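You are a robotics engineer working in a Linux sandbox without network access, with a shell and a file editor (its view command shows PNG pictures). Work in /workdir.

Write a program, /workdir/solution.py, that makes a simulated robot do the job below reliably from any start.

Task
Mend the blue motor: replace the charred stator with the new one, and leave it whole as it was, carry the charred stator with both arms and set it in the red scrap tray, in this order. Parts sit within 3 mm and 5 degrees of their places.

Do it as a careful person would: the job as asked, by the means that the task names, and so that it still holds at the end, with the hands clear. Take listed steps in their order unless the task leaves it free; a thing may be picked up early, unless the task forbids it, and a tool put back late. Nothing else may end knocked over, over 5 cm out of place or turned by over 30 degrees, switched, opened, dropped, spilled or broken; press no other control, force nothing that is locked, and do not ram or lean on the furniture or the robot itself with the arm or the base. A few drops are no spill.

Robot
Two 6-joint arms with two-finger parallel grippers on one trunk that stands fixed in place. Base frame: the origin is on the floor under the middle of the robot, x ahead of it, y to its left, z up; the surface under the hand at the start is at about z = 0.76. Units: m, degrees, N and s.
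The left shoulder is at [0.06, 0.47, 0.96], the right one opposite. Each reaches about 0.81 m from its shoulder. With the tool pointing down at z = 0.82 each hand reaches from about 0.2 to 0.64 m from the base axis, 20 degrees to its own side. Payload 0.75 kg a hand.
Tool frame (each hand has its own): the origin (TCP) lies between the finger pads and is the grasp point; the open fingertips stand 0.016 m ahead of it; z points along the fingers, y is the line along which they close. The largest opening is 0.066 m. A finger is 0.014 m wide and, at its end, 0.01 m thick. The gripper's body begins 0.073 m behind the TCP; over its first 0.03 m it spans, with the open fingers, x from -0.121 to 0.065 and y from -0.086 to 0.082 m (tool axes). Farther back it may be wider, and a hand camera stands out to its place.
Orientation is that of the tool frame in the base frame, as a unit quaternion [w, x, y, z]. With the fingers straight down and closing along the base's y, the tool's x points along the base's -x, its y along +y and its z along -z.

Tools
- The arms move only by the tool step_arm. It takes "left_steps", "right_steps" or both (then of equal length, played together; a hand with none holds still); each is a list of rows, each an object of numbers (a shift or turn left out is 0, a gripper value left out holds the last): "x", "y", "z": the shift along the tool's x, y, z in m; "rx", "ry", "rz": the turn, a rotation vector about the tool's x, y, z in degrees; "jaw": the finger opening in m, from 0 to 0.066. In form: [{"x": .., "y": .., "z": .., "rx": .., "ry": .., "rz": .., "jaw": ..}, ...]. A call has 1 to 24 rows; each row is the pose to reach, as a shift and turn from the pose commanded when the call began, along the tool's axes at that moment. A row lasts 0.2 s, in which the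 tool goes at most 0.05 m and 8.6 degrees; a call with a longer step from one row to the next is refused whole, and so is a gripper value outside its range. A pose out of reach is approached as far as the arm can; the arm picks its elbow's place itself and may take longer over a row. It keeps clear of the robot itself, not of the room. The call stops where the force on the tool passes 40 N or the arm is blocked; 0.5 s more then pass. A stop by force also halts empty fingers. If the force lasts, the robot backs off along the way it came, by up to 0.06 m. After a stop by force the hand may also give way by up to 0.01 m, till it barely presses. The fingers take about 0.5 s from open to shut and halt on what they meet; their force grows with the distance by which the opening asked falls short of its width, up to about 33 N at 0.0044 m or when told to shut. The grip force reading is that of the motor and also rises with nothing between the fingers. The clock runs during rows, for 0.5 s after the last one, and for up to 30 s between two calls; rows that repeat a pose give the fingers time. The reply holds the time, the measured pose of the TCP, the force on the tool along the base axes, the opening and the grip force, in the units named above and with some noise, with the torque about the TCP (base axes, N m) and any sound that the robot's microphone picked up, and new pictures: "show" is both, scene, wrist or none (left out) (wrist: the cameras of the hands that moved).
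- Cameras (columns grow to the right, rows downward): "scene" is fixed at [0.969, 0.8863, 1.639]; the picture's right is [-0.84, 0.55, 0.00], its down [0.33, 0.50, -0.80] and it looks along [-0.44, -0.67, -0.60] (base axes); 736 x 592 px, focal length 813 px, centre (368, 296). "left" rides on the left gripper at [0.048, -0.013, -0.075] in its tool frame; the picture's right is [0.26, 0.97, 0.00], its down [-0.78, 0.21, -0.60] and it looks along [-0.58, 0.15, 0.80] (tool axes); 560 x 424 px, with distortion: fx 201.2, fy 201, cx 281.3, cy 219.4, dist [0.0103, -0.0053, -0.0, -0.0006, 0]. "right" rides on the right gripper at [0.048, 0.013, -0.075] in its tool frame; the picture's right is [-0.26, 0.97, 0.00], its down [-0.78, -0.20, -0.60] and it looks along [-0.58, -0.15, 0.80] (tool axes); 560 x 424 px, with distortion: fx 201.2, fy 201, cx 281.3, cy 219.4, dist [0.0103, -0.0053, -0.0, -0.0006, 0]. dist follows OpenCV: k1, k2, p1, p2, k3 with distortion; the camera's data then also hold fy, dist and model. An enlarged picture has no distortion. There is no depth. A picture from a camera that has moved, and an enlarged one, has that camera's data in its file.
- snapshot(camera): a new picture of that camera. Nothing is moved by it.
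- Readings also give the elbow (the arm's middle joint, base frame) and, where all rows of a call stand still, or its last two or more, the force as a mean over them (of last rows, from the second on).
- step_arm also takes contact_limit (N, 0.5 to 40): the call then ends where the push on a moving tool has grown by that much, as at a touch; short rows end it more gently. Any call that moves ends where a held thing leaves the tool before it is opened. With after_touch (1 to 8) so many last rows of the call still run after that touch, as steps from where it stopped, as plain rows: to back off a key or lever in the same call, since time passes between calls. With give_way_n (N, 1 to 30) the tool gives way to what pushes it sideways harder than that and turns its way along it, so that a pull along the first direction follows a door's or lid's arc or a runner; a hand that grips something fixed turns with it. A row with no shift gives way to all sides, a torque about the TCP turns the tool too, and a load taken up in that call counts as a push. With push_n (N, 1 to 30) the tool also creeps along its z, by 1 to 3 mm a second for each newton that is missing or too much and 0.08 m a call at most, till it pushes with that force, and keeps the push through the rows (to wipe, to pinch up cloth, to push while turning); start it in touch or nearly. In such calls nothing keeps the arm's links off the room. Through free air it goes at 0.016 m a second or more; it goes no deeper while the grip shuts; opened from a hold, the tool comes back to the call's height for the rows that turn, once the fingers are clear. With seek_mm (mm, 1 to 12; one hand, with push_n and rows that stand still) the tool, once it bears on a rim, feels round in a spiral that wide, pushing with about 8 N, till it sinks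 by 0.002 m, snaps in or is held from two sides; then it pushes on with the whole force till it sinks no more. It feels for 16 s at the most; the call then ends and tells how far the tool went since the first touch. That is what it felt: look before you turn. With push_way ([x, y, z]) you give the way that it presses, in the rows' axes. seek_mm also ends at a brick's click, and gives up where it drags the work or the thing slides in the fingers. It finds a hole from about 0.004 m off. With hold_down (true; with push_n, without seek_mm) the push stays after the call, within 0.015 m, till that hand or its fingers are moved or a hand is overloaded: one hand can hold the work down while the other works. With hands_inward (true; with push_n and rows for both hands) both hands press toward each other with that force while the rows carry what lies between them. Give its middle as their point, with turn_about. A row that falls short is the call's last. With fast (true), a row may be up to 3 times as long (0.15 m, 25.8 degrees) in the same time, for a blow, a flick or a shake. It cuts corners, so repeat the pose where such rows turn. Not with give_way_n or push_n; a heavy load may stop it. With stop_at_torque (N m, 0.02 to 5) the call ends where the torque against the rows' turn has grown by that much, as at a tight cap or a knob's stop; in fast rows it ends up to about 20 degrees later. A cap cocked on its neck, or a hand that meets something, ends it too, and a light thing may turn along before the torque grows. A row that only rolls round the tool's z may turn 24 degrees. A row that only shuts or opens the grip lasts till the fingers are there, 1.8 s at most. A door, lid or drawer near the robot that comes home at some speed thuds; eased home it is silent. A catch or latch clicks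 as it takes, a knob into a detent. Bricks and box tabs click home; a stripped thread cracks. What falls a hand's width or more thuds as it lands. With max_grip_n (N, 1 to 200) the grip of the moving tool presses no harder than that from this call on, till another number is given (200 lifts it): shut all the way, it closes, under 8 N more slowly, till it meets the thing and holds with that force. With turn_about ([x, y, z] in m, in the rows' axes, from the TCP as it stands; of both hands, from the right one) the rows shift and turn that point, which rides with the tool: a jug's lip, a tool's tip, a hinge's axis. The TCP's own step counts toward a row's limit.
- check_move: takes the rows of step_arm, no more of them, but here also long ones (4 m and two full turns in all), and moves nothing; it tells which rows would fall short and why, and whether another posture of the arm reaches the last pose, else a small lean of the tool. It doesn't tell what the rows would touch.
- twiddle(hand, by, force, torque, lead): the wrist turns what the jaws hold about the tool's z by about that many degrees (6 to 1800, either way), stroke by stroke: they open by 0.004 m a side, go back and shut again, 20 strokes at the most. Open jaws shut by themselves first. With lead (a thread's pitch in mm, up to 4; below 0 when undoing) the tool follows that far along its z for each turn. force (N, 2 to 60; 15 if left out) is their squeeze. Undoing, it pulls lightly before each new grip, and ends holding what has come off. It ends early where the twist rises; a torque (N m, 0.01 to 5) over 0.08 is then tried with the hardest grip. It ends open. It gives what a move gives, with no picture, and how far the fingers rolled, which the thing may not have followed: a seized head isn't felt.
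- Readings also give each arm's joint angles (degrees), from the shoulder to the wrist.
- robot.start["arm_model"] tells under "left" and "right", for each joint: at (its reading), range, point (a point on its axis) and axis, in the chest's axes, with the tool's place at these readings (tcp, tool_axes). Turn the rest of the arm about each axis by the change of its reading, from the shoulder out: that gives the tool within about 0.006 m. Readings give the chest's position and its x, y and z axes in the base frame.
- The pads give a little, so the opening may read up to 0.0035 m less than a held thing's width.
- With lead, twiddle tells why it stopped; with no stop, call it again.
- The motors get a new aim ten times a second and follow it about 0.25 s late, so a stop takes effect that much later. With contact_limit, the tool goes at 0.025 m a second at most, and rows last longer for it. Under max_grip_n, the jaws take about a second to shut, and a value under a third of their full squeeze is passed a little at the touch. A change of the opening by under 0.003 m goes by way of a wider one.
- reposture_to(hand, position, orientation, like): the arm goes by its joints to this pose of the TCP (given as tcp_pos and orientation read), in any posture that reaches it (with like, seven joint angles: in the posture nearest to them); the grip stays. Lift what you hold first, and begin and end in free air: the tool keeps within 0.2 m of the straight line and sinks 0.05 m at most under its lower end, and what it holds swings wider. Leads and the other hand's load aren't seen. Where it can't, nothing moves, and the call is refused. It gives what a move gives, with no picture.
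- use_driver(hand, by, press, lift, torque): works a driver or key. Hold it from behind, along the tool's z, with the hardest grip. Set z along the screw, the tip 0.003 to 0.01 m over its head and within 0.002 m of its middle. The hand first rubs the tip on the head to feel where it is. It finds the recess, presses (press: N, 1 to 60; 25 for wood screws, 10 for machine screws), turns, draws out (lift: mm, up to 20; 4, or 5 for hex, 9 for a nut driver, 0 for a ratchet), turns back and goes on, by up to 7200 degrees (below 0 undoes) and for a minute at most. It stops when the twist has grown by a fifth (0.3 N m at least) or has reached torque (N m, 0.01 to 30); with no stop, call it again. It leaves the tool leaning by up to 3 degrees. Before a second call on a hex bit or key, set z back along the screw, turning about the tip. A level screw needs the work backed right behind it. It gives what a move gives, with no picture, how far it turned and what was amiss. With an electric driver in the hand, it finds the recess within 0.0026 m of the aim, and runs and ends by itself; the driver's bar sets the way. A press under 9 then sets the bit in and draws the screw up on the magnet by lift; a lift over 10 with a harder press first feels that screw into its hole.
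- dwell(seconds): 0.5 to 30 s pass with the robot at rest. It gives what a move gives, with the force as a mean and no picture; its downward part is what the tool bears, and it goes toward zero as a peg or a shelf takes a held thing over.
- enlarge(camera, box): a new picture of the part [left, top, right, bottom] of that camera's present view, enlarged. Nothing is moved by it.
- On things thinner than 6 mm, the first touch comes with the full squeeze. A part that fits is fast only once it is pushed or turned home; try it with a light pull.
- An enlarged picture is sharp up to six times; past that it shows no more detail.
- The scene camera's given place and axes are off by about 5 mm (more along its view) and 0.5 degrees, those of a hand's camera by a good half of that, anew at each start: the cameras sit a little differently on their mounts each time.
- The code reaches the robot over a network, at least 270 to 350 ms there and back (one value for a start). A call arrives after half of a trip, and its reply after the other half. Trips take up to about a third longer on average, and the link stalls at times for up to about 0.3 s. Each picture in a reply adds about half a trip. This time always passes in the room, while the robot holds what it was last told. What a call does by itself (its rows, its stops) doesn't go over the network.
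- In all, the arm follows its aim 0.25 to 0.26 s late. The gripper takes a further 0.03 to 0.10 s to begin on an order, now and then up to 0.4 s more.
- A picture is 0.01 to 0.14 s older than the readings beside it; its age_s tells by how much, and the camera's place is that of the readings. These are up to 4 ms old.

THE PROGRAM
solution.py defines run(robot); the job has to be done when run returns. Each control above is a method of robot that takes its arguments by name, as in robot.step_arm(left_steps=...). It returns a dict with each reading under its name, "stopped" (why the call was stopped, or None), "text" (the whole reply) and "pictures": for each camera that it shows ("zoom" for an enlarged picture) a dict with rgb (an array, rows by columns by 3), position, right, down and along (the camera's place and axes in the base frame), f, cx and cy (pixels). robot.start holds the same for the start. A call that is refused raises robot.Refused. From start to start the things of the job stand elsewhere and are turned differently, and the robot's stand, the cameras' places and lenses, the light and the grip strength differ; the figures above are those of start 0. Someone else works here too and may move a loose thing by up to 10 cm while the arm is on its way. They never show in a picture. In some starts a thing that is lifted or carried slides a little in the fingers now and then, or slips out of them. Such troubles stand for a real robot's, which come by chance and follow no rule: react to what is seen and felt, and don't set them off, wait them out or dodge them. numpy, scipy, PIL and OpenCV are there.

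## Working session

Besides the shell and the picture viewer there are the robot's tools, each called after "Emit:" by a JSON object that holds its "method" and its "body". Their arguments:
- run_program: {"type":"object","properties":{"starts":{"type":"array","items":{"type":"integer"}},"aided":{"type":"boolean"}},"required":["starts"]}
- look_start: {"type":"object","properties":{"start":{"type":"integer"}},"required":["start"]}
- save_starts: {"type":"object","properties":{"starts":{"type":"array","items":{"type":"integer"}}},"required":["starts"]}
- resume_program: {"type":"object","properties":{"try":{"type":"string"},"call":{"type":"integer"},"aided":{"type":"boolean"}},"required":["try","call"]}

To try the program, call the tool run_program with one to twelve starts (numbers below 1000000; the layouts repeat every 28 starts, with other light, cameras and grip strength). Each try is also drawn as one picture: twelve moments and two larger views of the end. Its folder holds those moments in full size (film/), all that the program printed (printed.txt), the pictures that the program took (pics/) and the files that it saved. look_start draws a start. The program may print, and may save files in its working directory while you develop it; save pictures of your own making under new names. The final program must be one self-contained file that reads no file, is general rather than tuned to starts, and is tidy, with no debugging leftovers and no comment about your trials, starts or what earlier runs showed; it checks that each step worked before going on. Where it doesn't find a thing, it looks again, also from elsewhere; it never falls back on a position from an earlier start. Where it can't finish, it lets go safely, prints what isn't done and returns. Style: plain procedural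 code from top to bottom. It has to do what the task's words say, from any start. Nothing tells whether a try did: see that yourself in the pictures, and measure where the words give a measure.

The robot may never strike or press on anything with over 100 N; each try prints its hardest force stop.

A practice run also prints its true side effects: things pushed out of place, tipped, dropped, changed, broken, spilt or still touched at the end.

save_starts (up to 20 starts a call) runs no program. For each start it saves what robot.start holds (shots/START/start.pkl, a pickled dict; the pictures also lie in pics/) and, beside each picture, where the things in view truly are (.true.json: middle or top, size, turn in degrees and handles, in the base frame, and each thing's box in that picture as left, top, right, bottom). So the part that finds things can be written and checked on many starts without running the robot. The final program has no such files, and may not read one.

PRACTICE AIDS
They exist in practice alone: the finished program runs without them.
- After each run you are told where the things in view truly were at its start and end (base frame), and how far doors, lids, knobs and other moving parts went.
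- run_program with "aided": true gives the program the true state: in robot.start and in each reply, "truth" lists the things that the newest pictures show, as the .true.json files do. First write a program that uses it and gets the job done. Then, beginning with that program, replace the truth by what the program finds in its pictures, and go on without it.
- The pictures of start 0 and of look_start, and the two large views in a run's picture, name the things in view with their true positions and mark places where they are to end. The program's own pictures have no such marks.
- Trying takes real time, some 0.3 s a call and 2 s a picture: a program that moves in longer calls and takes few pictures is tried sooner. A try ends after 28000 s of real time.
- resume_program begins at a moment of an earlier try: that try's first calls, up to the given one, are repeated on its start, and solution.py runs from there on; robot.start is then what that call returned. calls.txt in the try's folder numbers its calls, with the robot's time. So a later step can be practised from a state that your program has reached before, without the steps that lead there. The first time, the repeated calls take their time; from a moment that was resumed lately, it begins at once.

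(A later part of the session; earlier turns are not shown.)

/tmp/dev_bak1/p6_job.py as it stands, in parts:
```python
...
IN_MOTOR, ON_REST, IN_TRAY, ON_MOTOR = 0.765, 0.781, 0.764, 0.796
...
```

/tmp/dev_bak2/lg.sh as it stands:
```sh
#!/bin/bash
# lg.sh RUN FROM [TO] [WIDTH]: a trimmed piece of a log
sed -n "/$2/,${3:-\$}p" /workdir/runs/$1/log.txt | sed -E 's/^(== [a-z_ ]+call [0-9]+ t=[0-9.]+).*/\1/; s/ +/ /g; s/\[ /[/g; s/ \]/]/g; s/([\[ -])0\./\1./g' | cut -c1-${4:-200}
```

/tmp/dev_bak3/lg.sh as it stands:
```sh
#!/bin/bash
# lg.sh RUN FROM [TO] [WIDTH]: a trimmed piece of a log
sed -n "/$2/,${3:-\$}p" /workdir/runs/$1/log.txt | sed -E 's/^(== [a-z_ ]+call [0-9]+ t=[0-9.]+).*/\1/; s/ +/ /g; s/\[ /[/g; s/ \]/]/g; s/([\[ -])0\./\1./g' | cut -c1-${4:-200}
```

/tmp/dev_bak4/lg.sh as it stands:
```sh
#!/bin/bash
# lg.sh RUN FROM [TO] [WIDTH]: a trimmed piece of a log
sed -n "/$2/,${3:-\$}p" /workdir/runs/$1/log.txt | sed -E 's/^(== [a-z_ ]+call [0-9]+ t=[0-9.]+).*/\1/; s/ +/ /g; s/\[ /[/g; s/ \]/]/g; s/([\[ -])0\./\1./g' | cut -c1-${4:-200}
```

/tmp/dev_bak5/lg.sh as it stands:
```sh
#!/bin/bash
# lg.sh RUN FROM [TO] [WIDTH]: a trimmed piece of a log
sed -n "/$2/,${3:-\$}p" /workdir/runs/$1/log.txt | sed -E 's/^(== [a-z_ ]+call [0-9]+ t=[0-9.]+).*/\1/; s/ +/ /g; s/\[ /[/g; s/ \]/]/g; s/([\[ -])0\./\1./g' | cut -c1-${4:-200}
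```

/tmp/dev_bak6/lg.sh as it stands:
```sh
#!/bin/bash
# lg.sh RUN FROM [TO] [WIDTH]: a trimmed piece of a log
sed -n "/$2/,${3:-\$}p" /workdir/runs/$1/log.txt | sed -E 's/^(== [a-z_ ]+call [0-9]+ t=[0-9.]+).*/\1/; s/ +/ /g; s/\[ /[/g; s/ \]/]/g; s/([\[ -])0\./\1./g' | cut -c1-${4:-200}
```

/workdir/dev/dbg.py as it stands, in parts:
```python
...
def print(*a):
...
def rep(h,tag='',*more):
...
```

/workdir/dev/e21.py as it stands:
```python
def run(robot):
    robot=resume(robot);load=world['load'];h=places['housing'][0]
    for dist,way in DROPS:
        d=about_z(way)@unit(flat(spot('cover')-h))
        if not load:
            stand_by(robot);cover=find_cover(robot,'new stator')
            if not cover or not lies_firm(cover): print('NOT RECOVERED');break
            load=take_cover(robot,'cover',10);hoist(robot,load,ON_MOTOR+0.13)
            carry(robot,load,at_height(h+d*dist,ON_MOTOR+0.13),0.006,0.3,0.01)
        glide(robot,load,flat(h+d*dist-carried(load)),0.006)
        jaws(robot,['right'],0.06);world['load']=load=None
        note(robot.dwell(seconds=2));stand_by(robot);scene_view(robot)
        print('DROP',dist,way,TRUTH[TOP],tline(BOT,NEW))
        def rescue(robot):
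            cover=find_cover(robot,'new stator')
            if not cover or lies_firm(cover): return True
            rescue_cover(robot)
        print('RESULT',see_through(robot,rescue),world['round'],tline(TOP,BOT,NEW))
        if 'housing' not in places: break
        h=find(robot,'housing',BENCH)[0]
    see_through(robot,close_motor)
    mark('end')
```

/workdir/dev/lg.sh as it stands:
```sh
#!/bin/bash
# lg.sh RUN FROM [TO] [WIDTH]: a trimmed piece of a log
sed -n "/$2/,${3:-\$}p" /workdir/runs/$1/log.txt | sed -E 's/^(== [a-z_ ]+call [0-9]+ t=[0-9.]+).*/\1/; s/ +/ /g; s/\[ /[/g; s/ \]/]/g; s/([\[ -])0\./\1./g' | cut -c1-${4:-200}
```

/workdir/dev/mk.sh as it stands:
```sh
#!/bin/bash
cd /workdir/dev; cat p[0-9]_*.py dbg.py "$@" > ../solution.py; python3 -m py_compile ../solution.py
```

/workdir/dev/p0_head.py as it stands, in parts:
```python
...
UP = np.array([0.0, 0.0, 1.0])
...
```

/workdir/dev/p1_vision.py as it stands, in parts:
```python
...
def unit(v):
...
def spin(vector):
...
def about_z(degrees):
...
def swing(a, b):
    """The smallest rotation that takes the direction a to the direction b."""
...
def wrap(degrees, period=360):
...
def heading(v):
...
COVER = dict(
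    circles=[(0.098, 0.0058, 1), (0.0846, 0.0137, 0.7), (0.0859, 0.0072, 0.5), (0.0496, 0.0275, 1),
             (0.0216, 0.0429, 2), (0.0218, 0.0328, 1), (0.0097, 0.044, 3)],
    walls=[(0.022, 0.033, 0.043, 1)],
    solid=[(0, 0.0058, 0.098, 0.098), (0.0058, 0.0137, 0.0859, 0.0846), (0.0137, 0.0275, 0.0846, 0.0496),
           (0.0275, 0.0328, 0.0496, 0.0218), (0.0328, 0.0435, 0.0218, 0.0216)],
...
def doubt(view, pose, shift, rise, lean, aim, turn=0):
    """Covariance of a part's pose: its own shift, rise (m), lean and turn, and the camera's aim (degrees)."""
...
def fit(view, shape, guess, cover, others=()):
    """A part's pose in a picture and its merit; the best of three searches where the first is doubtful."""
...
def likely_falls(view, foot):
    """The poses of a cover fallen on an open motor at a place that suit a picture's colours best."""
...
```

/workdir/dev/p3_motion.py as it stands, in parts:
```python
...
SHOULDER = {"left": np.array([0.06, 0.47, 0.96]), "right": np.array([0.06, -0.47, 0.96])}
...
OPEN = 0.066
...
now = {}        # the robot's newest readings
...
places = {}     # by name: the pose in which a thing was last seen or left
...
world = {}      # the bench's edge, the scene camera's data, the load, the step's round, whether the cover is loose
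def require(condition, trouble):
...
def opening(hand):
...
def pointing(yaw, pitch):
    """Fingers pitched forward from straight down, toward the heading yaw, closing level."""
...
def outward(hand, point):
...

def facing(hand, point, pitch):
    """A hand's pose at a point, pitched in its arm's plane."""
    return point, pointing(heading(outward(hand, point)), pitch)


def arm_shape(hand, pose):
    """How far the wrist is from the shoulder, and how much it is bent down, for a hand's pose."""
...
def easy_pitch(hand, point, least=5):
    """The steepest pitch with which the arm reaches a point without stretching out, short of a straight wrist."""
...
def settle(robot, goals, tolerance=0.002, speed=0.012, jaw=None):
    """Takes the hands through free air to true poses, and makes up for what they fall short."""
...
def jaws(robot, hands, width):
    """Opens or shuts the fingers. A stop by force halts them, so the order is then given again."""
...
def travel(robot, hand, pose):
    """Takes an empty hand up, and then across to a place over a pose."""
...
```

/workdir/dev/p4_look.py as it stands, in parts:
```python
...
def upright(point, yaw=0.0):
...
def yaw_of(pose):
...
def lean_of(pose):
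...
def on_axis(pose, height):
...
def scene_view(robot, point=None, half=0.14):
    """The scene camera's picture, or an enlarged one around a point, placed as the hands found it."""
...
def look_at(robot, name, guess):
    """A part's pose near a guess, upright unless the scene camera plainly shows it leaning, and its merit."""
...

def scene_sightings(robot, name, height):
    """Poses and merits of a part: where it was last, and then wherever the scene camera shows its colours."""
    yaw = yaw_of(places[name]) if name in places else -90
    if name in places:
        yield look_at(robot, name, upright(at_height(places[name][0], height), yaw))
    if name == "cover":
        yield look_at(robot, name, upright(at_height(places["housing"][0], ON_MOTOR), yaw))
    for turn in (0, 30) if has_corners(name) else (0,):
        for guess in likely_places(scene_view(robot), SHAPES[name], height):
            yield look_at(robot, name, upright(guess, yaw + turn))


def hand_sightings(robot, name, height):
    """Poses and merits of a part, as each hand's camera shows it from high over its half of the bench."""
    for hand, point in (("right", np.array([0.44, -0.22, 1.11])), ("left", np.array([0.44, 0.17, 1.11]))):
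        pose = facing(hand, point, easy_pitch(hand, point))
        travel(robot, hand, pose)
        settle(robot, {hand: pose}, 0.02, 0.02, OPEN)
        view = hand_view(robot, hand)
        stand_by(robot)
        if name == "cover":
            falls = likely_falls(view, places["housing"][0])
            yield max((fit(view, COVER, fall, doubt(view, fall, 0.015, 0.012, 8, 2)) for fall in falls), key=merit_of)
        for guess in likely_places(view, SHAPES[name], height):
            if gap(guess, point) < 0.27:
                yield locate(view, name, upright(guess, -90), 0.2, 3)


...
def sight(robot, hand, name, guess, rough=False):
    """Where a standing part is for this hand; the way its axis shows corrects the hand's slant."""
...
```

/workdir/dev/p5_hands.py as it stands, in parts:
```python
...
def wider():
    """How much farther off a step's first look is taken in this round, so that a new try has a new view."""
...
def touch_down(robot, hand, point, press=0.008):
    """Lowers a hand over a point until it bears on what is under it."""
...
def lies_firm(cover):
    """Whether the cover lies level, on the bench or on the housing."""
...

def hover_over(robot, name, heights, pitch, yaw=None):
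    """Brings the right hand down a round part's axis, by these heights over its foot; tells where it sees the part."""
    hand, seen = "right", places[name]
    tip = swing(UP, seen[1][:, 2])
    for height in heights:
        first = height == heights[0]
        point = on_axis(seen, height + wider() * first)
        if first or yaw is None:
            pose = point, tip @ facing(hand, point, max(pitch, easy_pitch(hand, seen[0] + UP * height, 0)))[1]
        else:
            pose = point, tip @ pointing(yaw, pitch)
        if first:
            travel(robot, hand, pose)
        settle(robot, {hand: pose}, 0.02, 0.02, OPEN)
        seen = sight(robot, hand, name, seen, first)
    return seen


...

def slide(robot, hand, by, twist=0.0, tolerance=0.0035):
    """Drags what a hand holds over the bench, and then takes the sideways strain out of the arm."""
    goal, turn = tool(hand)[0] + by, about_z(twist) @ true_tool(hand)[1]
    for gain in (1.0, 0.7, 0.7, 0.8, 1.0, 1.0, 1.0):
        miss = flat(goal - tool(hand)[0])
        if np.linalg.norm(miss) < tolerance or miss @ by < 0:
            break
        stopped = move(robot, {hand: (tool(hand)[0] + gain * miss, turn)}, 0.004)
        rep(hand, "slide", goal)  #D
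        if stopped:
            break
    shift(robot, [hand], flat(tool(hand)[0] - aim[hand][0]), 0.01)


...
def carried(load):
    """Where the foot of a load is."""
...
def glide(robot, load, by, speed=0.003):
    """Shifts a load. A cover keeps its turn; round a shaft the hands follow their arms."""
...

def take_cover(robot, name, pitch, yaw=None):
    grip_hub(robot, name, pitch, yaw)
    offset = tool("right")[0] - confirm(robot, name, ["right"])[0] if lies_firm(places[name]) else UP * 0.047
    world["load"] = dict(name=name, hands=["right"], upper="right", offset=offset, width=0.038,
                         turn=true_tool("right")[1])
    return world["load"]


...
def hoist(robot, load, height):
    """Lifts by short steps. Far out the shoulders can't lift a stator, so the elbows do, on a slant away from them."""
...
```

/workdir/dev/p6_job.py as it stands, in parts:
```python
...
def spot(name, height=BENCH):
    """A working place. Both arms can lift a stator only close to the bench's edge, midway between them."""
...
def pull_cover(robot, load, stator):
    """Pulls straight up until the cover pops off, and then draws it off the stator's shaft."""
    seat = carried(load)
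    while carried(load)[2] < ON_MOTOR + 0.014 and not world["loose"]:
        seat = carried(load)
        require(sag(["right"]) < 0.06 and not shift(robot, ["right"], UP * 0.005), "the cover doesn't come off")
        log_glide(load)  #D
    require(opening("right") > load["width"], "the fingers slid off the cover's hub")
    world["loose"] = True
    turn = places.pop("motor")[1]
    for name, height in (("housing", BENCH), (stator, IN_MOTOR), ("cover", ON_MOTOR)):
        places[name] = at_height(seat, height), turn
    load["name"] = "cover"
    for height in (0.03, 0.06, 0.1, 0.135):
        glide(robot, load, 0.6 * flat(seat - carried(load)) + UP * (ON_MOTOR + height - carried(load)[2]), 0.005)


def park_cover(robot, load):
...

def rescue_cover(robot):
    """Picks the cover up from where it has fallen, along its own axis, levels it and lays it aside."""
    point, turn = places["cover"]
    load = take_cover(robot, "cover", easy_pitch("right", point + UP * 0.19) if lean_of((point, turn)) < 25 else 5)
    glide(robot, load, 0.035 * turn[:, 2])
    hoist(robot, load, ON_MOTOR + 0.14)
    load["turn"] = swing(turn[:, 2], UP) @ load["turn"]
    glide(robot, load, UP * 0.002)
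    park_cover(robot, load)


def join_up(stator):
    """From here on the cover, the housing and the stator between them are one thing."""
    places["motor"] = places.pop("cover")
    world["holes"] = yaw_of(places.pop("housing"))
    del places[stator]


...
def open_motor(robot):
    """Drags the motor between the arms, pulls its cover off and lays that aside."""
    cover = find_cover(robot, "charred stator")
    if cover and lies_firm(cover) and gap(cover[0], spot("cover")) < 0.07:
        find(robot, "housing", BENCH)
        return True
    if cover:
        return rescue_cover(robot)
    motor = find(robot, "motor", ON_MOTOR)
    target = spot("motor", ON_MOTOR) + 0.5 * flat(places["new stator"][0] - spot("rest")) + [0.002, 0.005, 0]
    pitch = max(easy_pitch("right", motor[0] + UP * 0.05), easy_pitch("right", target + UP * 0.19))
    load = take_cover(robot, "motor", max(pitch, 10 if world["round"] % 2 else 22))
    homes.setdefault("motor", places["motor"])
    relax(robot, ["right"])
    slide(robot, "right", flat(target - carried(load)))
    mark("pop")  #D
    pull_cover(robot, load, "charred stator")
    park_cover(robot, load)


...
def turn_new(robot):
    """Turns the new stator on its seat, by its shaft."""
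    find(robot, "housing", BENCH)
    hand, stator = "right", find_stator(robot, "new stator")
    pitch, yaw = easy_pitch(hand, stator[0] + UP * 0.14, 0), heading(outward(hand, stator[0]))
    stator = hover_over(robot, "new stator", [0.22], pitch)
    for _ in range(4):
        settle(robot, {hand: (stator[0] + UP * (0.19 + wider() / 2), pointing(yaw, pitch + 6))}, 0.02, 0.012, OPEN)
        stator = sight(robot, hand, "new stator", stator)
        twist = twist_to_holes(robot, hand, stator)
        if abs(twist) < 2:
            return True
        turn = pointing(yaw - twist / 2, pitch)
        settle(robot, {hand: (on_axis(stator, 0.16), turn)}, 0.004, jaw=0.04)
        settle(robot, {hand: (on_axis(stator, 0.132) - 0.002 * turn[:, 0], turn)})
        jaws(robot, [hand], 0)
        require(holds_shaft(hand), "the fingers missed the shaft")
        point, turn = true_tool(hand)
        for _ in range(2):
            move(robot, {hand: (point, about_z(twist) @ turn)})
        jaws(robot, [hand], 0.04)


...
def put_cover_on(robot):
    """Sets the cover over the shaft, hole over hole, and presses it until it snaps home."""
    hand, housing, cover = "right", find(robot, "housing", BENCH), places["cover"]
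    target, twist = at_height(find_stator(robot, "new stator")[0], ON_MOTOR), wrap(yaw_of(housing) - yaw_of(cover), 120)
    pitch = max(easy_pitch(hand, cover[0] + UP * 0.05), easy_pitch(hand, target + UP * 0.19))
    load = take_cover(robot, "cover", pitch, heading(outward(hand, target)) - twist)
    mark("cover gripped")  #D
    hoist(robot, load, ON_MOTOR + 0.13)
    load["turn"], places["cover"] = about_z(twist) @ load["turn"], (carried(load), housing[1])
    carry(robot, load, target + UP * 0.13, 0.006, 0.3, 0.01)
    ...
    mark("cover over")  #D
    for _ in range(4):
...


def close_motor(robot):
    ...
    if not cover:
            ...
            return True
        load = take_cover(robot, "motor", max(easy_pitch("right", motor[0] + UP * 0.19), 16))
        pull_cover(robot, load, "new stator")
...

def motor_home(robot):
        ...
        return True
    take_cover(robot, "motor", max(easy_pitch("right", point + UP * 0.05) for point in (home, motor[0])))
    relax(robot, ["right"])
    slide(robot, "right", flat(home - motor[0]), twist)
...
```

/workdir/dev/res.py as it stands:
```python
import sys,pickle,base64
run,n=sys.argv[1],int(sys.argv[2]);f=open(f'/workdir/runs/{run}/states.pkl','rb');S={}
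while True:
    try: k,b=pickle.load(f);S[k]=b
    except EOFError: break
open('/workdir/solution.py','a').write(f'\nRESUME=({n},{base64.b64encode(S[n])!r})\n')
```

```bash
cd /workdir/dev; cat > ed.py <<'P'
def sub(f,a,b,n=1):
    f='/workdir/dev/'+f
    s=open(f).read();assert s.count(a)>=1,(f,a);assert n==0 or s.count(a)==n,(f,a,s.count(a));open(f,'w').write(s.replace(a,b))
def cut(f,a,b,new):
    f='/workdir/dev/'+f
    s=open(f).read();i=s.index(a);j=s.index(b,i);open(f,'w').write(s[:i]+new+s[j:])
P
python3 - <<'P'
from ed import *
sub('p6_job.py','''    require(opening("right") > load["width"], "the fingers slid off the cover's hub")
''','''    require(world["loose"] or opening("right") > load["width"], "the fingers slid off the cover's hub")
''')
cut('p5_hands.py','def hover_over','def slide(','''def hover_over(robot, name, heights, pitch, yaw):
    """Brings the right hand down on a round part, by these heights over its foot; tells where it sees the part.

    Pitch and yaw are the hand's to the part's own axis. At a leaning part it comes in along its fingers.
    """
    hand, seen = "right", places[name]
    for height in heights:
        first = height == heights[0]
        height += wider() * first
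        if lean_of(seen) > 3:
            turn = swing(UP, seen[1][:, 2]) @ pointing(yaw, pitch)
            pose = on_axis(seen, 0.04) - (height - 0.04) * turn[:, 2], turn
        else:
            point = on_axis(seen, height)
            pose = facing(hand, point, max(pitch, easy_pitch(hand, point, 0))) if first else (point, pointing(yaw, pitch))
        if first:
            travel(robot, hand, pose)
        settle(robot, {hand: pose}, 0.02, 0.02, OPEN)
        seen = sight(robot, hand, name, seen, first)
    return seen


def way_to_hub(cover):
    """The least pitch, and a yaw, with which the right arm reaches a leaning cover's hub and can lift it."""
    tip, ahead = swing(UP, cover[1][:, 2]), heading(outward("right", cover[0]))

    def cost(way):
        turn = tip @ pointing(way[1], way[0])
        span = max(arm_shape("right", (on_axis(cover, 0.045) + by, turn))[0] for by in (-0.16 * turn[:, 2], 0.1 * UP))
        return way[0] + 0.1 * abs(way[1] - ahead) + 2000 * max(span - 0.58, 0)

    return min(((pitch, ahead + yaw) for pitch in range(5, 66, 5) for yaw in range(-90, 91, 10)), key=cost)


def grip_hub(robot, name, pitch, yaw):
    """Grips the cover's hub with the right hand, as deep as its dome allows, across the nearest of its twelve flats."""
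    hand, firm = "right", lies_firm(places[name])
    if firm:
        yaw += wrap(yaw_of(places[name]) + 15 + 10 * (world["round"] // 3) - yaw, 30)
    seen = hover_over(robot, name, (0.2, 0.14, 0.075), pitch, yaw)
    turn = swing(UP, seen[1][:, 2]) @ pointing(yaw, pitch)
    point = on_axis(seen, 0.036) - 0.011 * turn[:, 2] - 0.0034 * turn[:, 0]
    settle(robot, {hand: (point + 0.006 * seen[1][:, 2], turn)}, jaw=0.056)
    if firm:
        touch_down(robot, hand, point, 0.005)
    else:
        settle(robot, {hand: (point, turn)}, 0.0025, 0.004)
    jaws(robot, [hand], 0)
    rep(hand, "hub", now["right_gripper_force"])  #D
    require(0.04 < opening(hand) < 0.05, "the fingers missed the cover's hub")


''')
sub('p5_hands.py','def take_cover(robot, name, pitch, yaw=None):','def take_cover(robot, name, pitch, yaw):')
sub('p3_motion.py','''def facing(hand, point, pitch):
    """A hand's pose at a point, pitched in its arm's plane."""
    return point, pointing(heading(outward(hand, point)), pitch)
''','''def bearing(hand, point):
    return heading(point - SHOULDER[hand])


def facing(hand, point, pitch):
    """A hand's pose at a point, pitched in its arm's plane."""
    return point, pointing(bearing(hand, point), pitch)
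''')
sub('p3_motion.py','heading(outward(hand, point))','bearing(hand, point)')
sub('p5_hands.py','heading(outward("right", cover[0]))','bearing("right", cover[0])')
sub('p6_job.py','heading(outward(hand, stator[0]))','bearing(hand, stator[0])')
sub('p6_job.py','heading(outward(hand, target))','bearing(hand, target)')
sub('p6_job.py','[0.22], pitch)','[0.22], pitch, yaw)')
sub('p6_job.py','''max(pitch, 10 if world["round"] % 2 else 22))''','''max(pitch, 10 if world["round"] % 2 else 22), bearing("right", target))''')
sub('p6_job.py','''motor[0] + UP * 0.19), 16))''','''motor[0] + UP * 0.19), 16), bearing("right", motor[0]))''')
sub('p6_job.py','''    take_cover(robot, "motor", max(easy_pitch("right", point + UP * 0.05) for point in (home, motor[0])))
''','''    pitch = max(easy_pitch("right", point + UP * 0.05) for point in (home, motor[0]))
    take_cover(robot, "motor", pitch, bearing("right", motor[0]))
''')
cut('p6_job.py','def rescue_cover','def join_up','''def rescue_cover(robot):
    """Picks the cover up from where it has fallen, levels it and lays it aside."""
    cover = places["cover"]
    pitch, yaw = way_to_hub(cover)
    print("rescue", pitch, yaw)  #D
    load = take_cover(robot, "cover", pitch, yaw)
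    glide(robot, load, 0.04 * unit(cover[1][:, 2] + UP))
    hoist(robot, load, ON_MOTOR + 0.12)
    load["turn"] = facing("right", (carried(load) + spot("cover")) / 2, pitch)[1]
    glide(robot, load, UP * 0.02)
    park_cover(robot, load)


''')
sub('p4_look.py','''def scene_sightings(''','''def fallen_cover(view, aim):
    """The pose and merit of a cover that has fallen on the open motor."""
    falls = likely_falls(view, places["housing"][0])
    return max((fit(view, COVER, fall, doubt(view, fall, 0.015, 0.012, 8, aim)) for fall in falls), key=merit_of)


def scene_sightings(''')
sub('p4_look.py','''            yield look_at(robot, name, upright(guess, yaw + turn))
''','''            yield look_at(robot, name, upright(guess, yaw + turn))
    if name == "cover":
        yield fallen_cover(scene_view(robot, places["housing"][0] + UP * 0.08, 0.24), 0)
''')
sub('p4_look.py','''            falls = likely_falls(view, places["housing"][0])
            yield max((fit(view, COVER, fall, doubt(view, fall, 0.015, 0.012, 8, 2)) for fall in falls), key=merit_of)
''','''            yield fallen_cover(view, 2)
''')
P
cat > t21.py <<'P'
exec(open('/workdir/dev/vt.py').read())
for h in ([.43,-.15,.76],[.48,-.135,.76],[.52,-.12,.76]):
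  for out,up,lean in ((0.053,0.079,54),(0.125,0.028,17)):
    o=[]
    for way in range(-180,180,30):
        c=(np.array(h)+about_z(way)@[out,0,up],spin(about_z(way)[:,1]*np.radians(lean)))
        p,y=way_to_hub(c);turn=swing(UP,c[1][:,2])@pointing(y,p)
        sp=max(arm_shape("right",(on_axis(c,0.045)+by,turn))[0] for by in (-0.16*turn[:,2],0.1*UP))
        o.append(f"{way}:p{p} y{y-bearing('right',c[0]):.0f} s{sp:.2f}")
    print(h,lean,*o,sep=' | ')
P
python3 t21.py
```

```text
[0.43, -0.15, 0.76] | 54 | -180:p5 y0 s0.35 | -150:p5 y0 s0.26 | -120:p5 y0 s0.28 | -90:p5 y0 s0.38 | -60:p5 y0 s0.55 | -30:p30 y0 s0.57 | 0:p55 y0 s0.55 | 30:p65 y0 s0.57 | 60:p65 y0 s0.56 | 90:p45 y0 s0.58 | 120:p20 y0 s0.58 | 150:p5 y0 s0.50
[0.43, -0.15, 0.76] | 17 | -180:p5 y0 s0.38 | -150:p5 y0 s0.32 | -120:p5 y0 s0.33 | -90:p5 y0 s0.41 | -60:p5 y0 s0.52 | -30:p15 y0 s0.56 | 0:p30 y0 s0.57 | 30:p40 y0 s0.57 | 60:p35 y0 s0.58 | 90:p25 y0 s0.57 | 120:p10 y0 s0.57 | 150:p5 y0 s0.49
[0.48, -0.135, 0.76] | 54 | -180:p5 y0 s0.38 | -150:p5 y0 s0.30 | -120:p5 y0 s0.32 | -90:p5 y0 s0.43 | -60:p10 y0 s0.57 | -30:p40 y0 s0.56 | 0:p65 y0 s0.57 | 30:p65 y0 s0.62 | 60:p65 y-10 s0.60 | 90:p50 y-10 s0.58 | 120:p25 y0 s0.58 | 150:p5 y0 s0.52
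[0.48, -0.135, 0.76] | 17 | -180:p5 y0 s0.42 | -150:p5 y0 s0.36 | -120:p5 y0 s0.38 | -90:p5 y0 s0.45 | -60:p5 y0 s0.57 | -30:p25 y0 s0.57 | 0:p45 y0 s0.57 | 30:p50 y0 s0.58 | 60:p50 y0 s0.57 | 90:p35 y0 s0.58 | 120:p15 y0 s0.57 | 150:p5 y0 s0.52
[0.52, -0.12, 0.76] | 54 | -180:p5 y0 s0.41 | -150:p5 y0 s0.34 | -120:p5 y0 s0.37 | -90:p5 y0 s0.47 | -60:p15 y0 s0.58 | -30:p45 y10 s0.58 | 0:p65 y10 s0.61 | 30:p65 y0 s0.66 | 60:p65 y-10 s0.64 | 90:p60 y-10 s0.58 | 120:p30 y0 s0.57 | 150:p5 y0 s0.54
[0.52, -0.12, 0.76] | 17 | -180:p5 y0 s0.45 | -150:p5 y0 s0.40 | -120:p5 y0 s0.42 | -90:p5 y0 s0.49 | -60:p10 y0 s0.58 | -30:p35 y0 s0.58 | 0:p55 y0 s0.58 | 30:p65 y0 s0.58 | 60:p60 y0 s0.58 | 90:p45 y0 s0.58 | 120:p25 y0 s0.57 | 150:p5 y0 s0.55
```

```bash
cd /workdir/dev; python3 - <<'P'
from ed import *
cut('p5_hands.py','def way_to_hub','def grip_hub','''def hub_pitch(cover):
    """The least pitch to a leaning cover's axis with which the right arm gets to its hub and can lift it."""
    for pitch in range(5, 70, 5):
        turn = swing(UP, cover[1][:, 2]) @ facing("right", cover[0], pitch)[1]
        points = on_axis(cover, 0.045) + [-0.16 * turn[:, 2], 0.1 * UP]
        if all(arm_shape("right", (point, turn))[0] < 0.58 for point in points):
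            break
    return pitch


''')
sub('p6_job.py','''    cover = places["cover"]
    pitch, yaw = way_to_hub(cover)
    print("rescue", pitch, yaw)  #D
    load = take_cover(robot, "cover", pitch, yaw)
''','''    cover, pitch = places["cover"], hub_pitch(places["cover"])
    print("rescue", pitch)  #D
    load = take_cover(robot, "cover", pitch, bearing("right", cover[0]))
''')
sub('e21.py',"take_cover(robot,'cover',10)","take_cover(robot,'cover',10,20)")
P
cd ..; dev/mk.sh e21.py; python3 dev/res.py 043_start28 225; echo 'DROPS=[(0.03,180),(0.03,-90),(0.115,150),(0.03,45),(0.03,90),(0.03,135)]' >> solution.py
```

```text
(no output)
```

Emit:
{"method": "resume_program", "body": {"try": "043_start28", "call": 225, "aided": true}}

```text
start 28: the program ran to its end; ended at 1100 s after 406 calls; force stops 0; side effects: mf top is still touched; mf top was dropped, not set down; picture: runs/051_start28/film.png
truly, at the start (base frame, m): blue fan bottom cover middle [0.511, -0.281, 0.778], turned -90.0 degrees; new stator middle [0.509, 0.032, 0.853], turned -55.0 degrees; blue fan top cover middle [0.511, -0.281, 0.818], turned -90.0 degrees; charred stator middle [0.511, -0.281, 0.837], turned -90.0 degrees; scrap top [0.544, 0.28, 0.764], turned -85.0 degrees; stator rest middle [0.509, 0.032, 0.775], turned -55.0 degrees; grey fan top cover middle [0.758, -0.378, 0.833], turned 130.0 degrees; grey fan stator middle [0.758, -0.378, 0.853], turned 130.0 degrees; grey fan bottom cover middle [0.758, -0.378, 0.794], turned 130.0 degrees
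truly, at the end (base frame, m): blue fan bottom cover middle [0.434, -0.157, 0.778], turned -86.0 degrees; new stator middle [0.434, -0.157, 0.837], turned -85.0 degrees; blue fan rotor ring middle [0.434, -0.157, 0.793], turned -86.0 degrees; blue fan top cover middle [0.497, -0.365, 0.968], turned 147.0 degrees; charred stator middle [0.434, 0.086, 0.832], turned -67.0 degrees; scrap top [0.544, 0.28, 0.764], turned -85.0 degrees; grey fan top cover middle [0.758, -0.378, 0.833], turned 130.0 degrees; grey fan bottom cover middle [0.758, -0.378, 0.794], turned 130.0 degrees; red scrap tray middle [0.544, 0.28, 0.777], turned -85.0 degrees; tare key middle [0.704, -0.142, 0.781], slid to -0.0 (shut 0.0, open 0.002); notebook middle [0.79, -0.341, 0.768], turned 50.0 degrees; stator rest middle [0.542, -0.012, 0.775], turned -54.0 degrees; sample former set middle [0.54, -0.735, 0.823], turned -90.0 degrees; wire scale middle [0.794, -0.175, 0.777], turned 70.0 degrees; steel scale pan middle [0.86, -0.204, 0.816], turned 90.0 degrees
truly, parts that move: tare key slides from 0 (shut) to 2 (open) mm: -0 at the start, -0 to -0 on the way, -0 at the end; turn counter turns from 0 (shut) to 360 (open) degrees: 0 at the start, 0 to 0 on the way, 0 at the end; combination pliers handle turns from 0 (shut) to 32 (open) degrees: 0 at the start, 0 to 0 on the way, 0 at the end
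```

```bash
cd /workdir; dev/lg.sh 051_start28 "DROP" "" 150 | grep -vE "fingers |^down" | sed -E "s/\{'name.*'centre'//" | cut -c1-135 | awk 'NR<=110'
```

```text
DROP .03 180 : [.428, -.093, .853], 'size': [.196, .196, .044], 'yaw': -91.0, 'tilt': 55, 'foot_top_z': [.755, 
== rescue call 231 t=379.2
 V 52 c232 scene cover .41 .41 .42 [.4179 -.1428 .7637] lean [-. .]
 V 53 c233 scene cover .25 [.4268 -.1345 .7874] lean [. .]
 V 54 c235 scene cover .20 [.364 -.1959 .7519] lean [-. -.]
 V 55 c236 scene cover .36 .36 .36 [.4131 -.1529 .7611] lean [. .]
 V 56 c237 scene cover .29 [.4076 -.1191 .7821] lean [-. -.]
 V 57 c238 scene cover 1.25 [.425 -.1102 .842] lean [-4.3 46.5]
 V 58 c238 scene cover .49 .30 .22 [.414 -.1195 .8195] lean [-4.5 38.9]
 V 59 c238 scene cover .86 1.27 [.4259 -.1091 .8435] lean [-4.3 46.7]
 V 60 c238 scene cover 1.28 [.4262 -.1087 .844] lean [-4.5 46.7]
 V 61 c238 scene cover 1.25 [.4258 -.1092 .8433] lean [-4.5 46.6]
 V 62 c238 scene cover 1.25 [.426 -.1089 .8437] lean [-4.3 46.7]
 FOUND cover [.4262 -.1087 .844] y4.2 t54.9 T top [.428 -.093 .831] y-91 t55
rescue 45
 V 63 c241 hand cover .99 .99 .98 [.4328 -.1009 .8479] lean [-6.1 45.5]
 V 64 c243 hand cover 1.07 [.4293 -.1058 .8476] lean [-4.9 46.7]
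 V 65 c245 hand cover 1.06 [.429 -.1044 .8471] lean [-4.9 46.6]
hub r t=411.7 p=[.4193 -.0702 .877] a=[-13 37 -17] F=[0 5 0] o=0.0428 lag=[10 -3 18] w=68 26.2
 g 254 [.4239 -.0585 .8675] r F[-4 -10 -4] lag[3 4 16] o42.7 T top [.432 -.082 .869] y-95 t53 | bott [.435 -.157 .76] y-85 t0
 g 255 [.4233 -.0568 .8837] r F[0 1 -9] lag[4 2 32] o42.7 T top [.431 -.08 .885] y-91 t54 | bott [.435 -.157 .76] y-85 t0
 g 256 [.4243 -.0555 .9023] r F[4 8 -5] lag[3 0 29] o42.7 T top [.433 -.077 .903] y-93 t52 | bott [.435 -.157 .76] y-85 t0
 g 257 [.4236 -.059 .9145] r F[0 0 -9] lag[4 1 33] o42.7 T top [.432 -.081 .916] y-93 t53 | bott [.435 -.157 .76] y-85 t0
 g 258 [.4279 -.0577 .9425] r F[7 10 -4] lag[0 0 25] o42.7 T top [.437 -.06 .94] y-107 t4 | bott [.435 -.157 .76] y-85 t0
 g 260 [.4873 -.3528 .9501] r F[7 2 -3] lag[0 1 13] o42.7 T top [.498 -.353 .952] y-104 t7 | bott [.435 -.157 .76] y-85 t0
 g 261 [.4892 -.3785 .9475] r F[-4 1 -3] lag[5 0 12] o42.7 T top [.5 -.379 .95] y-104 t6 | bott [.435 -.157 .76] y-85 t0
 g 262 [.4981 -.3824 .806] r F[2 1 0] lag[1 2 6] o42.7 T top [.51 -.388 .808] y-106 t7 | bott [.435 -.157 .76] y-85 t0
 g 263 [.4936 -.3808 .782] r F[1 1 1] lag[3 2 5] o42.7 T top [.505 -.387 .783] y-106 t6 | bott [.435 -.157 .76] y-85 t0
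 g 264 [.4919 -.3802 .7618] r F[-3 0 2] lag[5 2 6] o42.5 T top [.503 -.386 .763] y-107 t2 | bott [.435 -.157 .76] y-85 t0
 g 265 [.4938 -.3805 .7588] r F[-4 -2 5] lag[4 2 3] o42.5 T top [.504 -.387 .76] y-108 t0 | bott [.435 -.157 .76] y-85 t0
 g 266 [.4968 -.3793 .7585] r F[-7 -2 12] lag[1 2 -3] o42.5 T top [.507 -.386 .76] y-107 t0 | bott [.435 -.157 .76] y-85 t0
 g 267 [.4987 -.3784 .7585] r F[-10 -3 20] lag[-2 0 -9] o42.5 T top [.509 -.385 .76] y-107 t0 | bott [.435 -.157 .76] y-85 t0
== rescue call 269 t=449.1
 V 66 c272 scene cover 1.30 [.5024 -.3803 .7642] lean [.1 .1]
 FOUND cover [.5004 -.3851 .76] y12.7 t0.1 T top [.509 -.385 .76] y-107 t0
RESULT True 1 top [.509 -.385 .76] y-107 t0 | bott [.435 -.157 .76] y-85 t0 | new [.435 -.157 .7645] y-85 t0
 V 67 c273 scene housing 1.26 [.4314 -.1536 .7641] lean [.1 .]
 FOUND housing [.4291 -.1571 .76] y-86.0 t0.1 T bott [.435 -.157 .76] y-85 t0
 V 68 c274 scene cover 1.29 [.5023 -.3804 .7641] lean [.1 .1]
 FOUND cover [.5003 -.3851 .76] y12.7 t0.1 T top [.509 -.385 .76] y-107 t0
 V 69 c277 hand cover 1.21 [.5011 -.3854 .7622] lean [2. .7]
 V 70 c279 hand cover 1.21 [.5062 -.3829 .7611] lean [1. .]
 V 71 c281 hand cover 1.18 [.5079 -.3826 .7609] lean [.1 -.3]
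hub r t=477.9 p=[.5148 -.3817 .8075] a=[-12 -3 -16] F=[-3 -1 19] o=0.0426 lag=[-7 -1 -11] w=38 26.0
 V 72 c290 scene cover 1.13 [.5059 -.3818 .7636] lean [.1 .1]
 FOUND gripped cover [.5041 -.386 .76] y12.2 t0.2 T top [.513 -.386 .76] y-108 t0
 g 291 [.4863 -.3892 .7766] r F[1 -1 -9] lag[11 2 22] o42.4 T top [.494 -.388 .776] y-108 t1 | bott [.435 -.157 .76] y-85 t0
 g 292 [.4985 -.3859 .8022] r F[3 0 -7] lag[11 1 22] o42.4 T top [.508 -.385 .802] y-108 t3 | bott [.435 -.157 .76] y-85 t0
 g 293 [.5046 -.3844 .8269] r F[0 0 -9] lag[9 0 23] o42.4 T top [.514 -.383 .826] y-108 t4 | bott [.435 -.157 .76] y-85 t0
 g 294 [.5051 -.386 .8511] r F[0 0 -8] lag[8 0 24] o42.4 T top [.514 -.384 .851] y-108 t4 | bott [.435 -.157 .76] y-85 t0
 g 295 [.5058 -.3873 .8752] r F[1 0 -8] lag[7 2 24] o42.4 T top [.515 -.385 .875] y-108 t4 | bott [.435 -.157 .76] y-85 t0
 g 296 [.5054 -.3862 .8986] r F[1 0 -10] lag[6 1 25] o42.4 T top [.515 -.384 .898] y-108 t4 | bott [.435 -.157 .76] y-85 t0
 g 297 [.5066 -.3854 .9215] r F[1 0 -8] lag[4 1 25] o42.4 T top [.516 -.383 .921] y-107 t4 | bott [.435 -.157 .76] y-85 t0
 g 298 [.5046 -.3852 .9292] r F[1 0 -8] lag[4 0 24] o42.4 T top [.514 -.383 .929] y-107 t3 | bott [.435 -.157 .76] y-85 t0
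 g 300 [.4017 -.1688 .9371] r F[-6 -7 -6] lag[3 3 13] o42.4 T top [.41 -.167 .936] y-107 t4 | bott [.435 -.157 .76] y-85 t0
 g 301 [.3989 -.1648 .9383] r F[-6 -7 -6] lag[4 3 12] o42.4 T top [.407 -.163 .937] y-107 t3 | bott [.435 -.157 .76] y-85 t0
DROP .03 -90 : [.368, -.17, .851], 'size': [.196, .196, .044], 'yaw': -97.0, 'tilt': 57, 'foot_top_z': [.728, .
== rescue call 305 t=511.2
 V 73 c306 scene cover .40 .41 .38 [.4236 -.1741 .7559] lean [-. -.]
 V 74 c307 scene cover .51 .50 .50 [.4298 -.1476 .7991] lean [. -.]
 V 75 c309 scene cover .31 [.3637 -.2664 .7612] lean [-. -.]
 V 76 c310 scene cover .52 .52 .54 [.3794 -.1849 .7614] lean [. -.]
 V 77 c311 scene cover .13 [.308 -.3199 .7617] lean [-. -.]
 V 78 c312 scene cover .66 .82 .48 [.4165 -.1237 .886] lean [-47.9 -8.5]
 V 79 c312 scene cover .59 .58 .26 [.381 -.1944 .8176] lean [-49.1 -9.4]
 V 80 c312 scene cover .23 [.3606 -.2251 .8271] lean [-38.5 -18.2]
 V 81 c312 scene cover .50 .50 .48 [.4321 -.1361 .8608] lean [-21.5 21.3]
 V 82 c312 scene cover .77 1.10 [.3835 -.1633 .8431] lean [-47.7 -7.6]
 V 83 c312 scene cover .25 [.3577 -.1288 .8542] lean [-50.6 13.5]
 FOUND cover [.3835 -.1633 .8431] y-18.9 t57.4 T top [.368 -.17 .829] y-97 t57
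rescue 5
 V 84 c315 hand cover 1.18 [.3808 -.1435 .8482] lean [-47.1 -11.9]
 V 85 c317 hand cover 1.20 [.382 -.1576 .8432] lean [-47.5 -7.5]
 V 86 c319 hand cover 1.10 [.3815 -.1559 .8418] lean [-47.6 -7.6]
hub r t=548.4 p=[.343 -.1591 .8682] a=[-57 30 -14] F=[-3 -6 5] o=0.0438 lag=[2 4 6] w=49 25.8
 g 328 [.3246 -.1599 .849] r F[3 6 -9] lag[1 2 13] o43.8 T top [.349 -.169 .856] y-97 t57 | bott [.435 -.157 .76] y-86 t0
 g 329 [.3233 -.1629 .8809] r F[-1 2 -8] lag[3 5 16] o43.8 T top [.347 -.171 .887] y-96 t57 | bott [.435 -.157 .76] y-86 t0
 g 330 [.3254 -.1615 .9107] r F[1 1 -8] lag[1 6 18] o43.8 T top [.349 -.168 .916] y-96 t57 | bott [.435 -.157 .76] y-86 t0
 g 331 [.3244 -.1606 .9173] r F[1 -1 -9] lag[2 6 19] o43.8 T top [.348 -.167 .923] y-96 t57 | bott [.435 -.157 .76] y-86 t0
 g 332 [.3236 -.1586 .9459] r F[-4 -6 -6] lag[3 4 10] o43.8 T top [.32 -.158 .945] y-123 t4 | bott [.435 -.157 .76] y-86 t0
 g 334 [.4921 -.3777 .9423] r F[-10 -1 -6] lag[5 2 10] o43.8 T top [.491 -.376 .942] y-122 t5 | bott [.435 -.157 .76] y-86 t0
 g 335 [.4962 -.3779 .8052] r F[1 1 -1] lag[2 -1 5] o43.8 T top [.496 -.378 .805] y-122 t5 | bott [.435 -.157 .76] y-86 t0
 g 336 [.4941 -.3811 .7809] r F[2 0 -1] lag[3 1 4] o43.8 T top [.494 -.381 .781] y-123 t4 | bott [.435 -.157 .76] y-86 t0
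 g 337 [.4955 -.3805 .765] r F[0 0 3] lag[2 1 2] o43.8 T top [.495 -.382 .765] y-123 t3 | bott [.435 -.157 .76] y-86 t0
 g 338 [.4961 -.3782 .7608] r F[0 1 7] lag[0 -1 0] o43.9 T top [.496 -.38 .76] y-124 t0 | bott [.435 -.157 .76] y-86 t0
 g 339 [.4963 -.3783 .7606] r F[-5 -1 17] lag[-2 -2 -6] o44.1 T top [.496 -.38 .76] y-124 t0 | bott [.435 -.157 .76] y-86 t0
 g 340 [.4964 -.3784 .7605] r F[-6 -1 24] lag[-4 -3 -11] o44.1 T top [.496 -.38 .76] y-124 t0 | bott [.435 -.157 .76] y-86 t0
== rescue call 342 t=584.9
 V 87 c345 scene cover 1.30 [.4892 -.3754 .7643] lean [.1 .1]
 FOUND cover [.4871 -.3804 .76] y-3.9 t0.1 T top [.495 -.38 .76] y-123 t0
RESULT True 1 top [.495 -.38 .76] y-123 t0 | bott [.435 -.157 .76] y-86 t0 | new [.435 -.157 .7645] y-85 t0
 V 88 c346 scene housing 1.27 [.4312 -.1536 .7641] lean [.1 .1]
 FOUND housing [.4289 -.1571 .76] y-86.0 t0.1 T bott [.435 -.157 .76] y-86 t0
 V 89 c347 scene cover 1.30 [.4891 -.3756 .7641] lean [.1 .1]
 FOUND cover [.487 -.3804 .76] y-3.9 t0.1 T top [.495 -.38 .76] y-123 t0
 V 90 c350 hand cover 1.21 [.4889 -.3963 .7629] lean [1.6 4.4]
 V 91 c352 hand cover 1.20 [.4955 -.3784 .7618] lean [-.1 -.1]
 V 92 c354 hand cover 1.17 [.4947 -.3776 .7613] lean [-.1 -.2]
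hub r t=610.0 p=[.5003 -.3759 .8079] a=[-12 0 1] F=[-2 0 21] o=0.0423 lag=[-5 -1 -11] w=37 25.5
 V 93 c360 scene cover 1.05 [.4936 -.3748 .7635] lean [.1 .1]
 FOUND gripped cover [.4918 -.3789 .76] y-4.9 t0.2 T top [.5 -.379 .76] y-124 t0
 g 361 [.476 -.3839 .7779] r F[0 0 -10] lag[11 4 21] o42.6 T top [.483 -.383 .777] y-124 t1 | bott [.435 -.157 .76] y-86 t0
 g 362 [.4881 -.3795 .8036] r F[1 1 -7] lag[10 3 22] o42.6 T top [.497 -.378 .803] y-124 t3 | bott [.435 -.157 .76] y-86 t0
 g 363 [.4923 -.3773 .8283] r F[0 1 -9] lag[8 1 23] o42.6 T top [.501 -.376 .828] y-124 t3 | bott [.435 -.157 .76] y-86 t0
 g 364 [.4925 -.3783 .8541] r F[2 1 -8] lag[8 1 22] o42.6 T top [.502 -.376 .854] y-124 t3 | bott [.435 -.157 .76] y-86 t0
 g 365 [.4926 -.3798 .8782] r F[1 1 -8] lag[7 2 24] o42.6 T top [.502 -.377 .878] y-124 t3 | bott [.435 -.157 .76] y-86 t0
 g 366 [.4942 -.3796 .9033] r F[1 1 -8] lag[5 2 23] o42.6 T top [.503 -.377 .903] y-124 t3 | bott [.435 -.157 .76] y-86 t0
 g 367 [.4937 -.3791 .9282] r F[0 2 -9] lag[4 2 23] o42.6 T top [.503 -.376 .928] y-124 t3 | bott [.435 -.157 .76] y-86 t0
 g 369 [.4614 -.0798 .935] r F[-10 -11 -7] lag[2 1 14] o42.6 T top [.471 -.079 .934] y-122 t3 | bott [.435 -.157 .76] y-86 t0
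 g 370 [.4574 -.0458 .9306] r F[-10 -13 -7] lag[1 2 14] o42.6 T top [.466 -.045 .93] y-122 t2 | bott [.435 -.157 .76] y-86 t0
```

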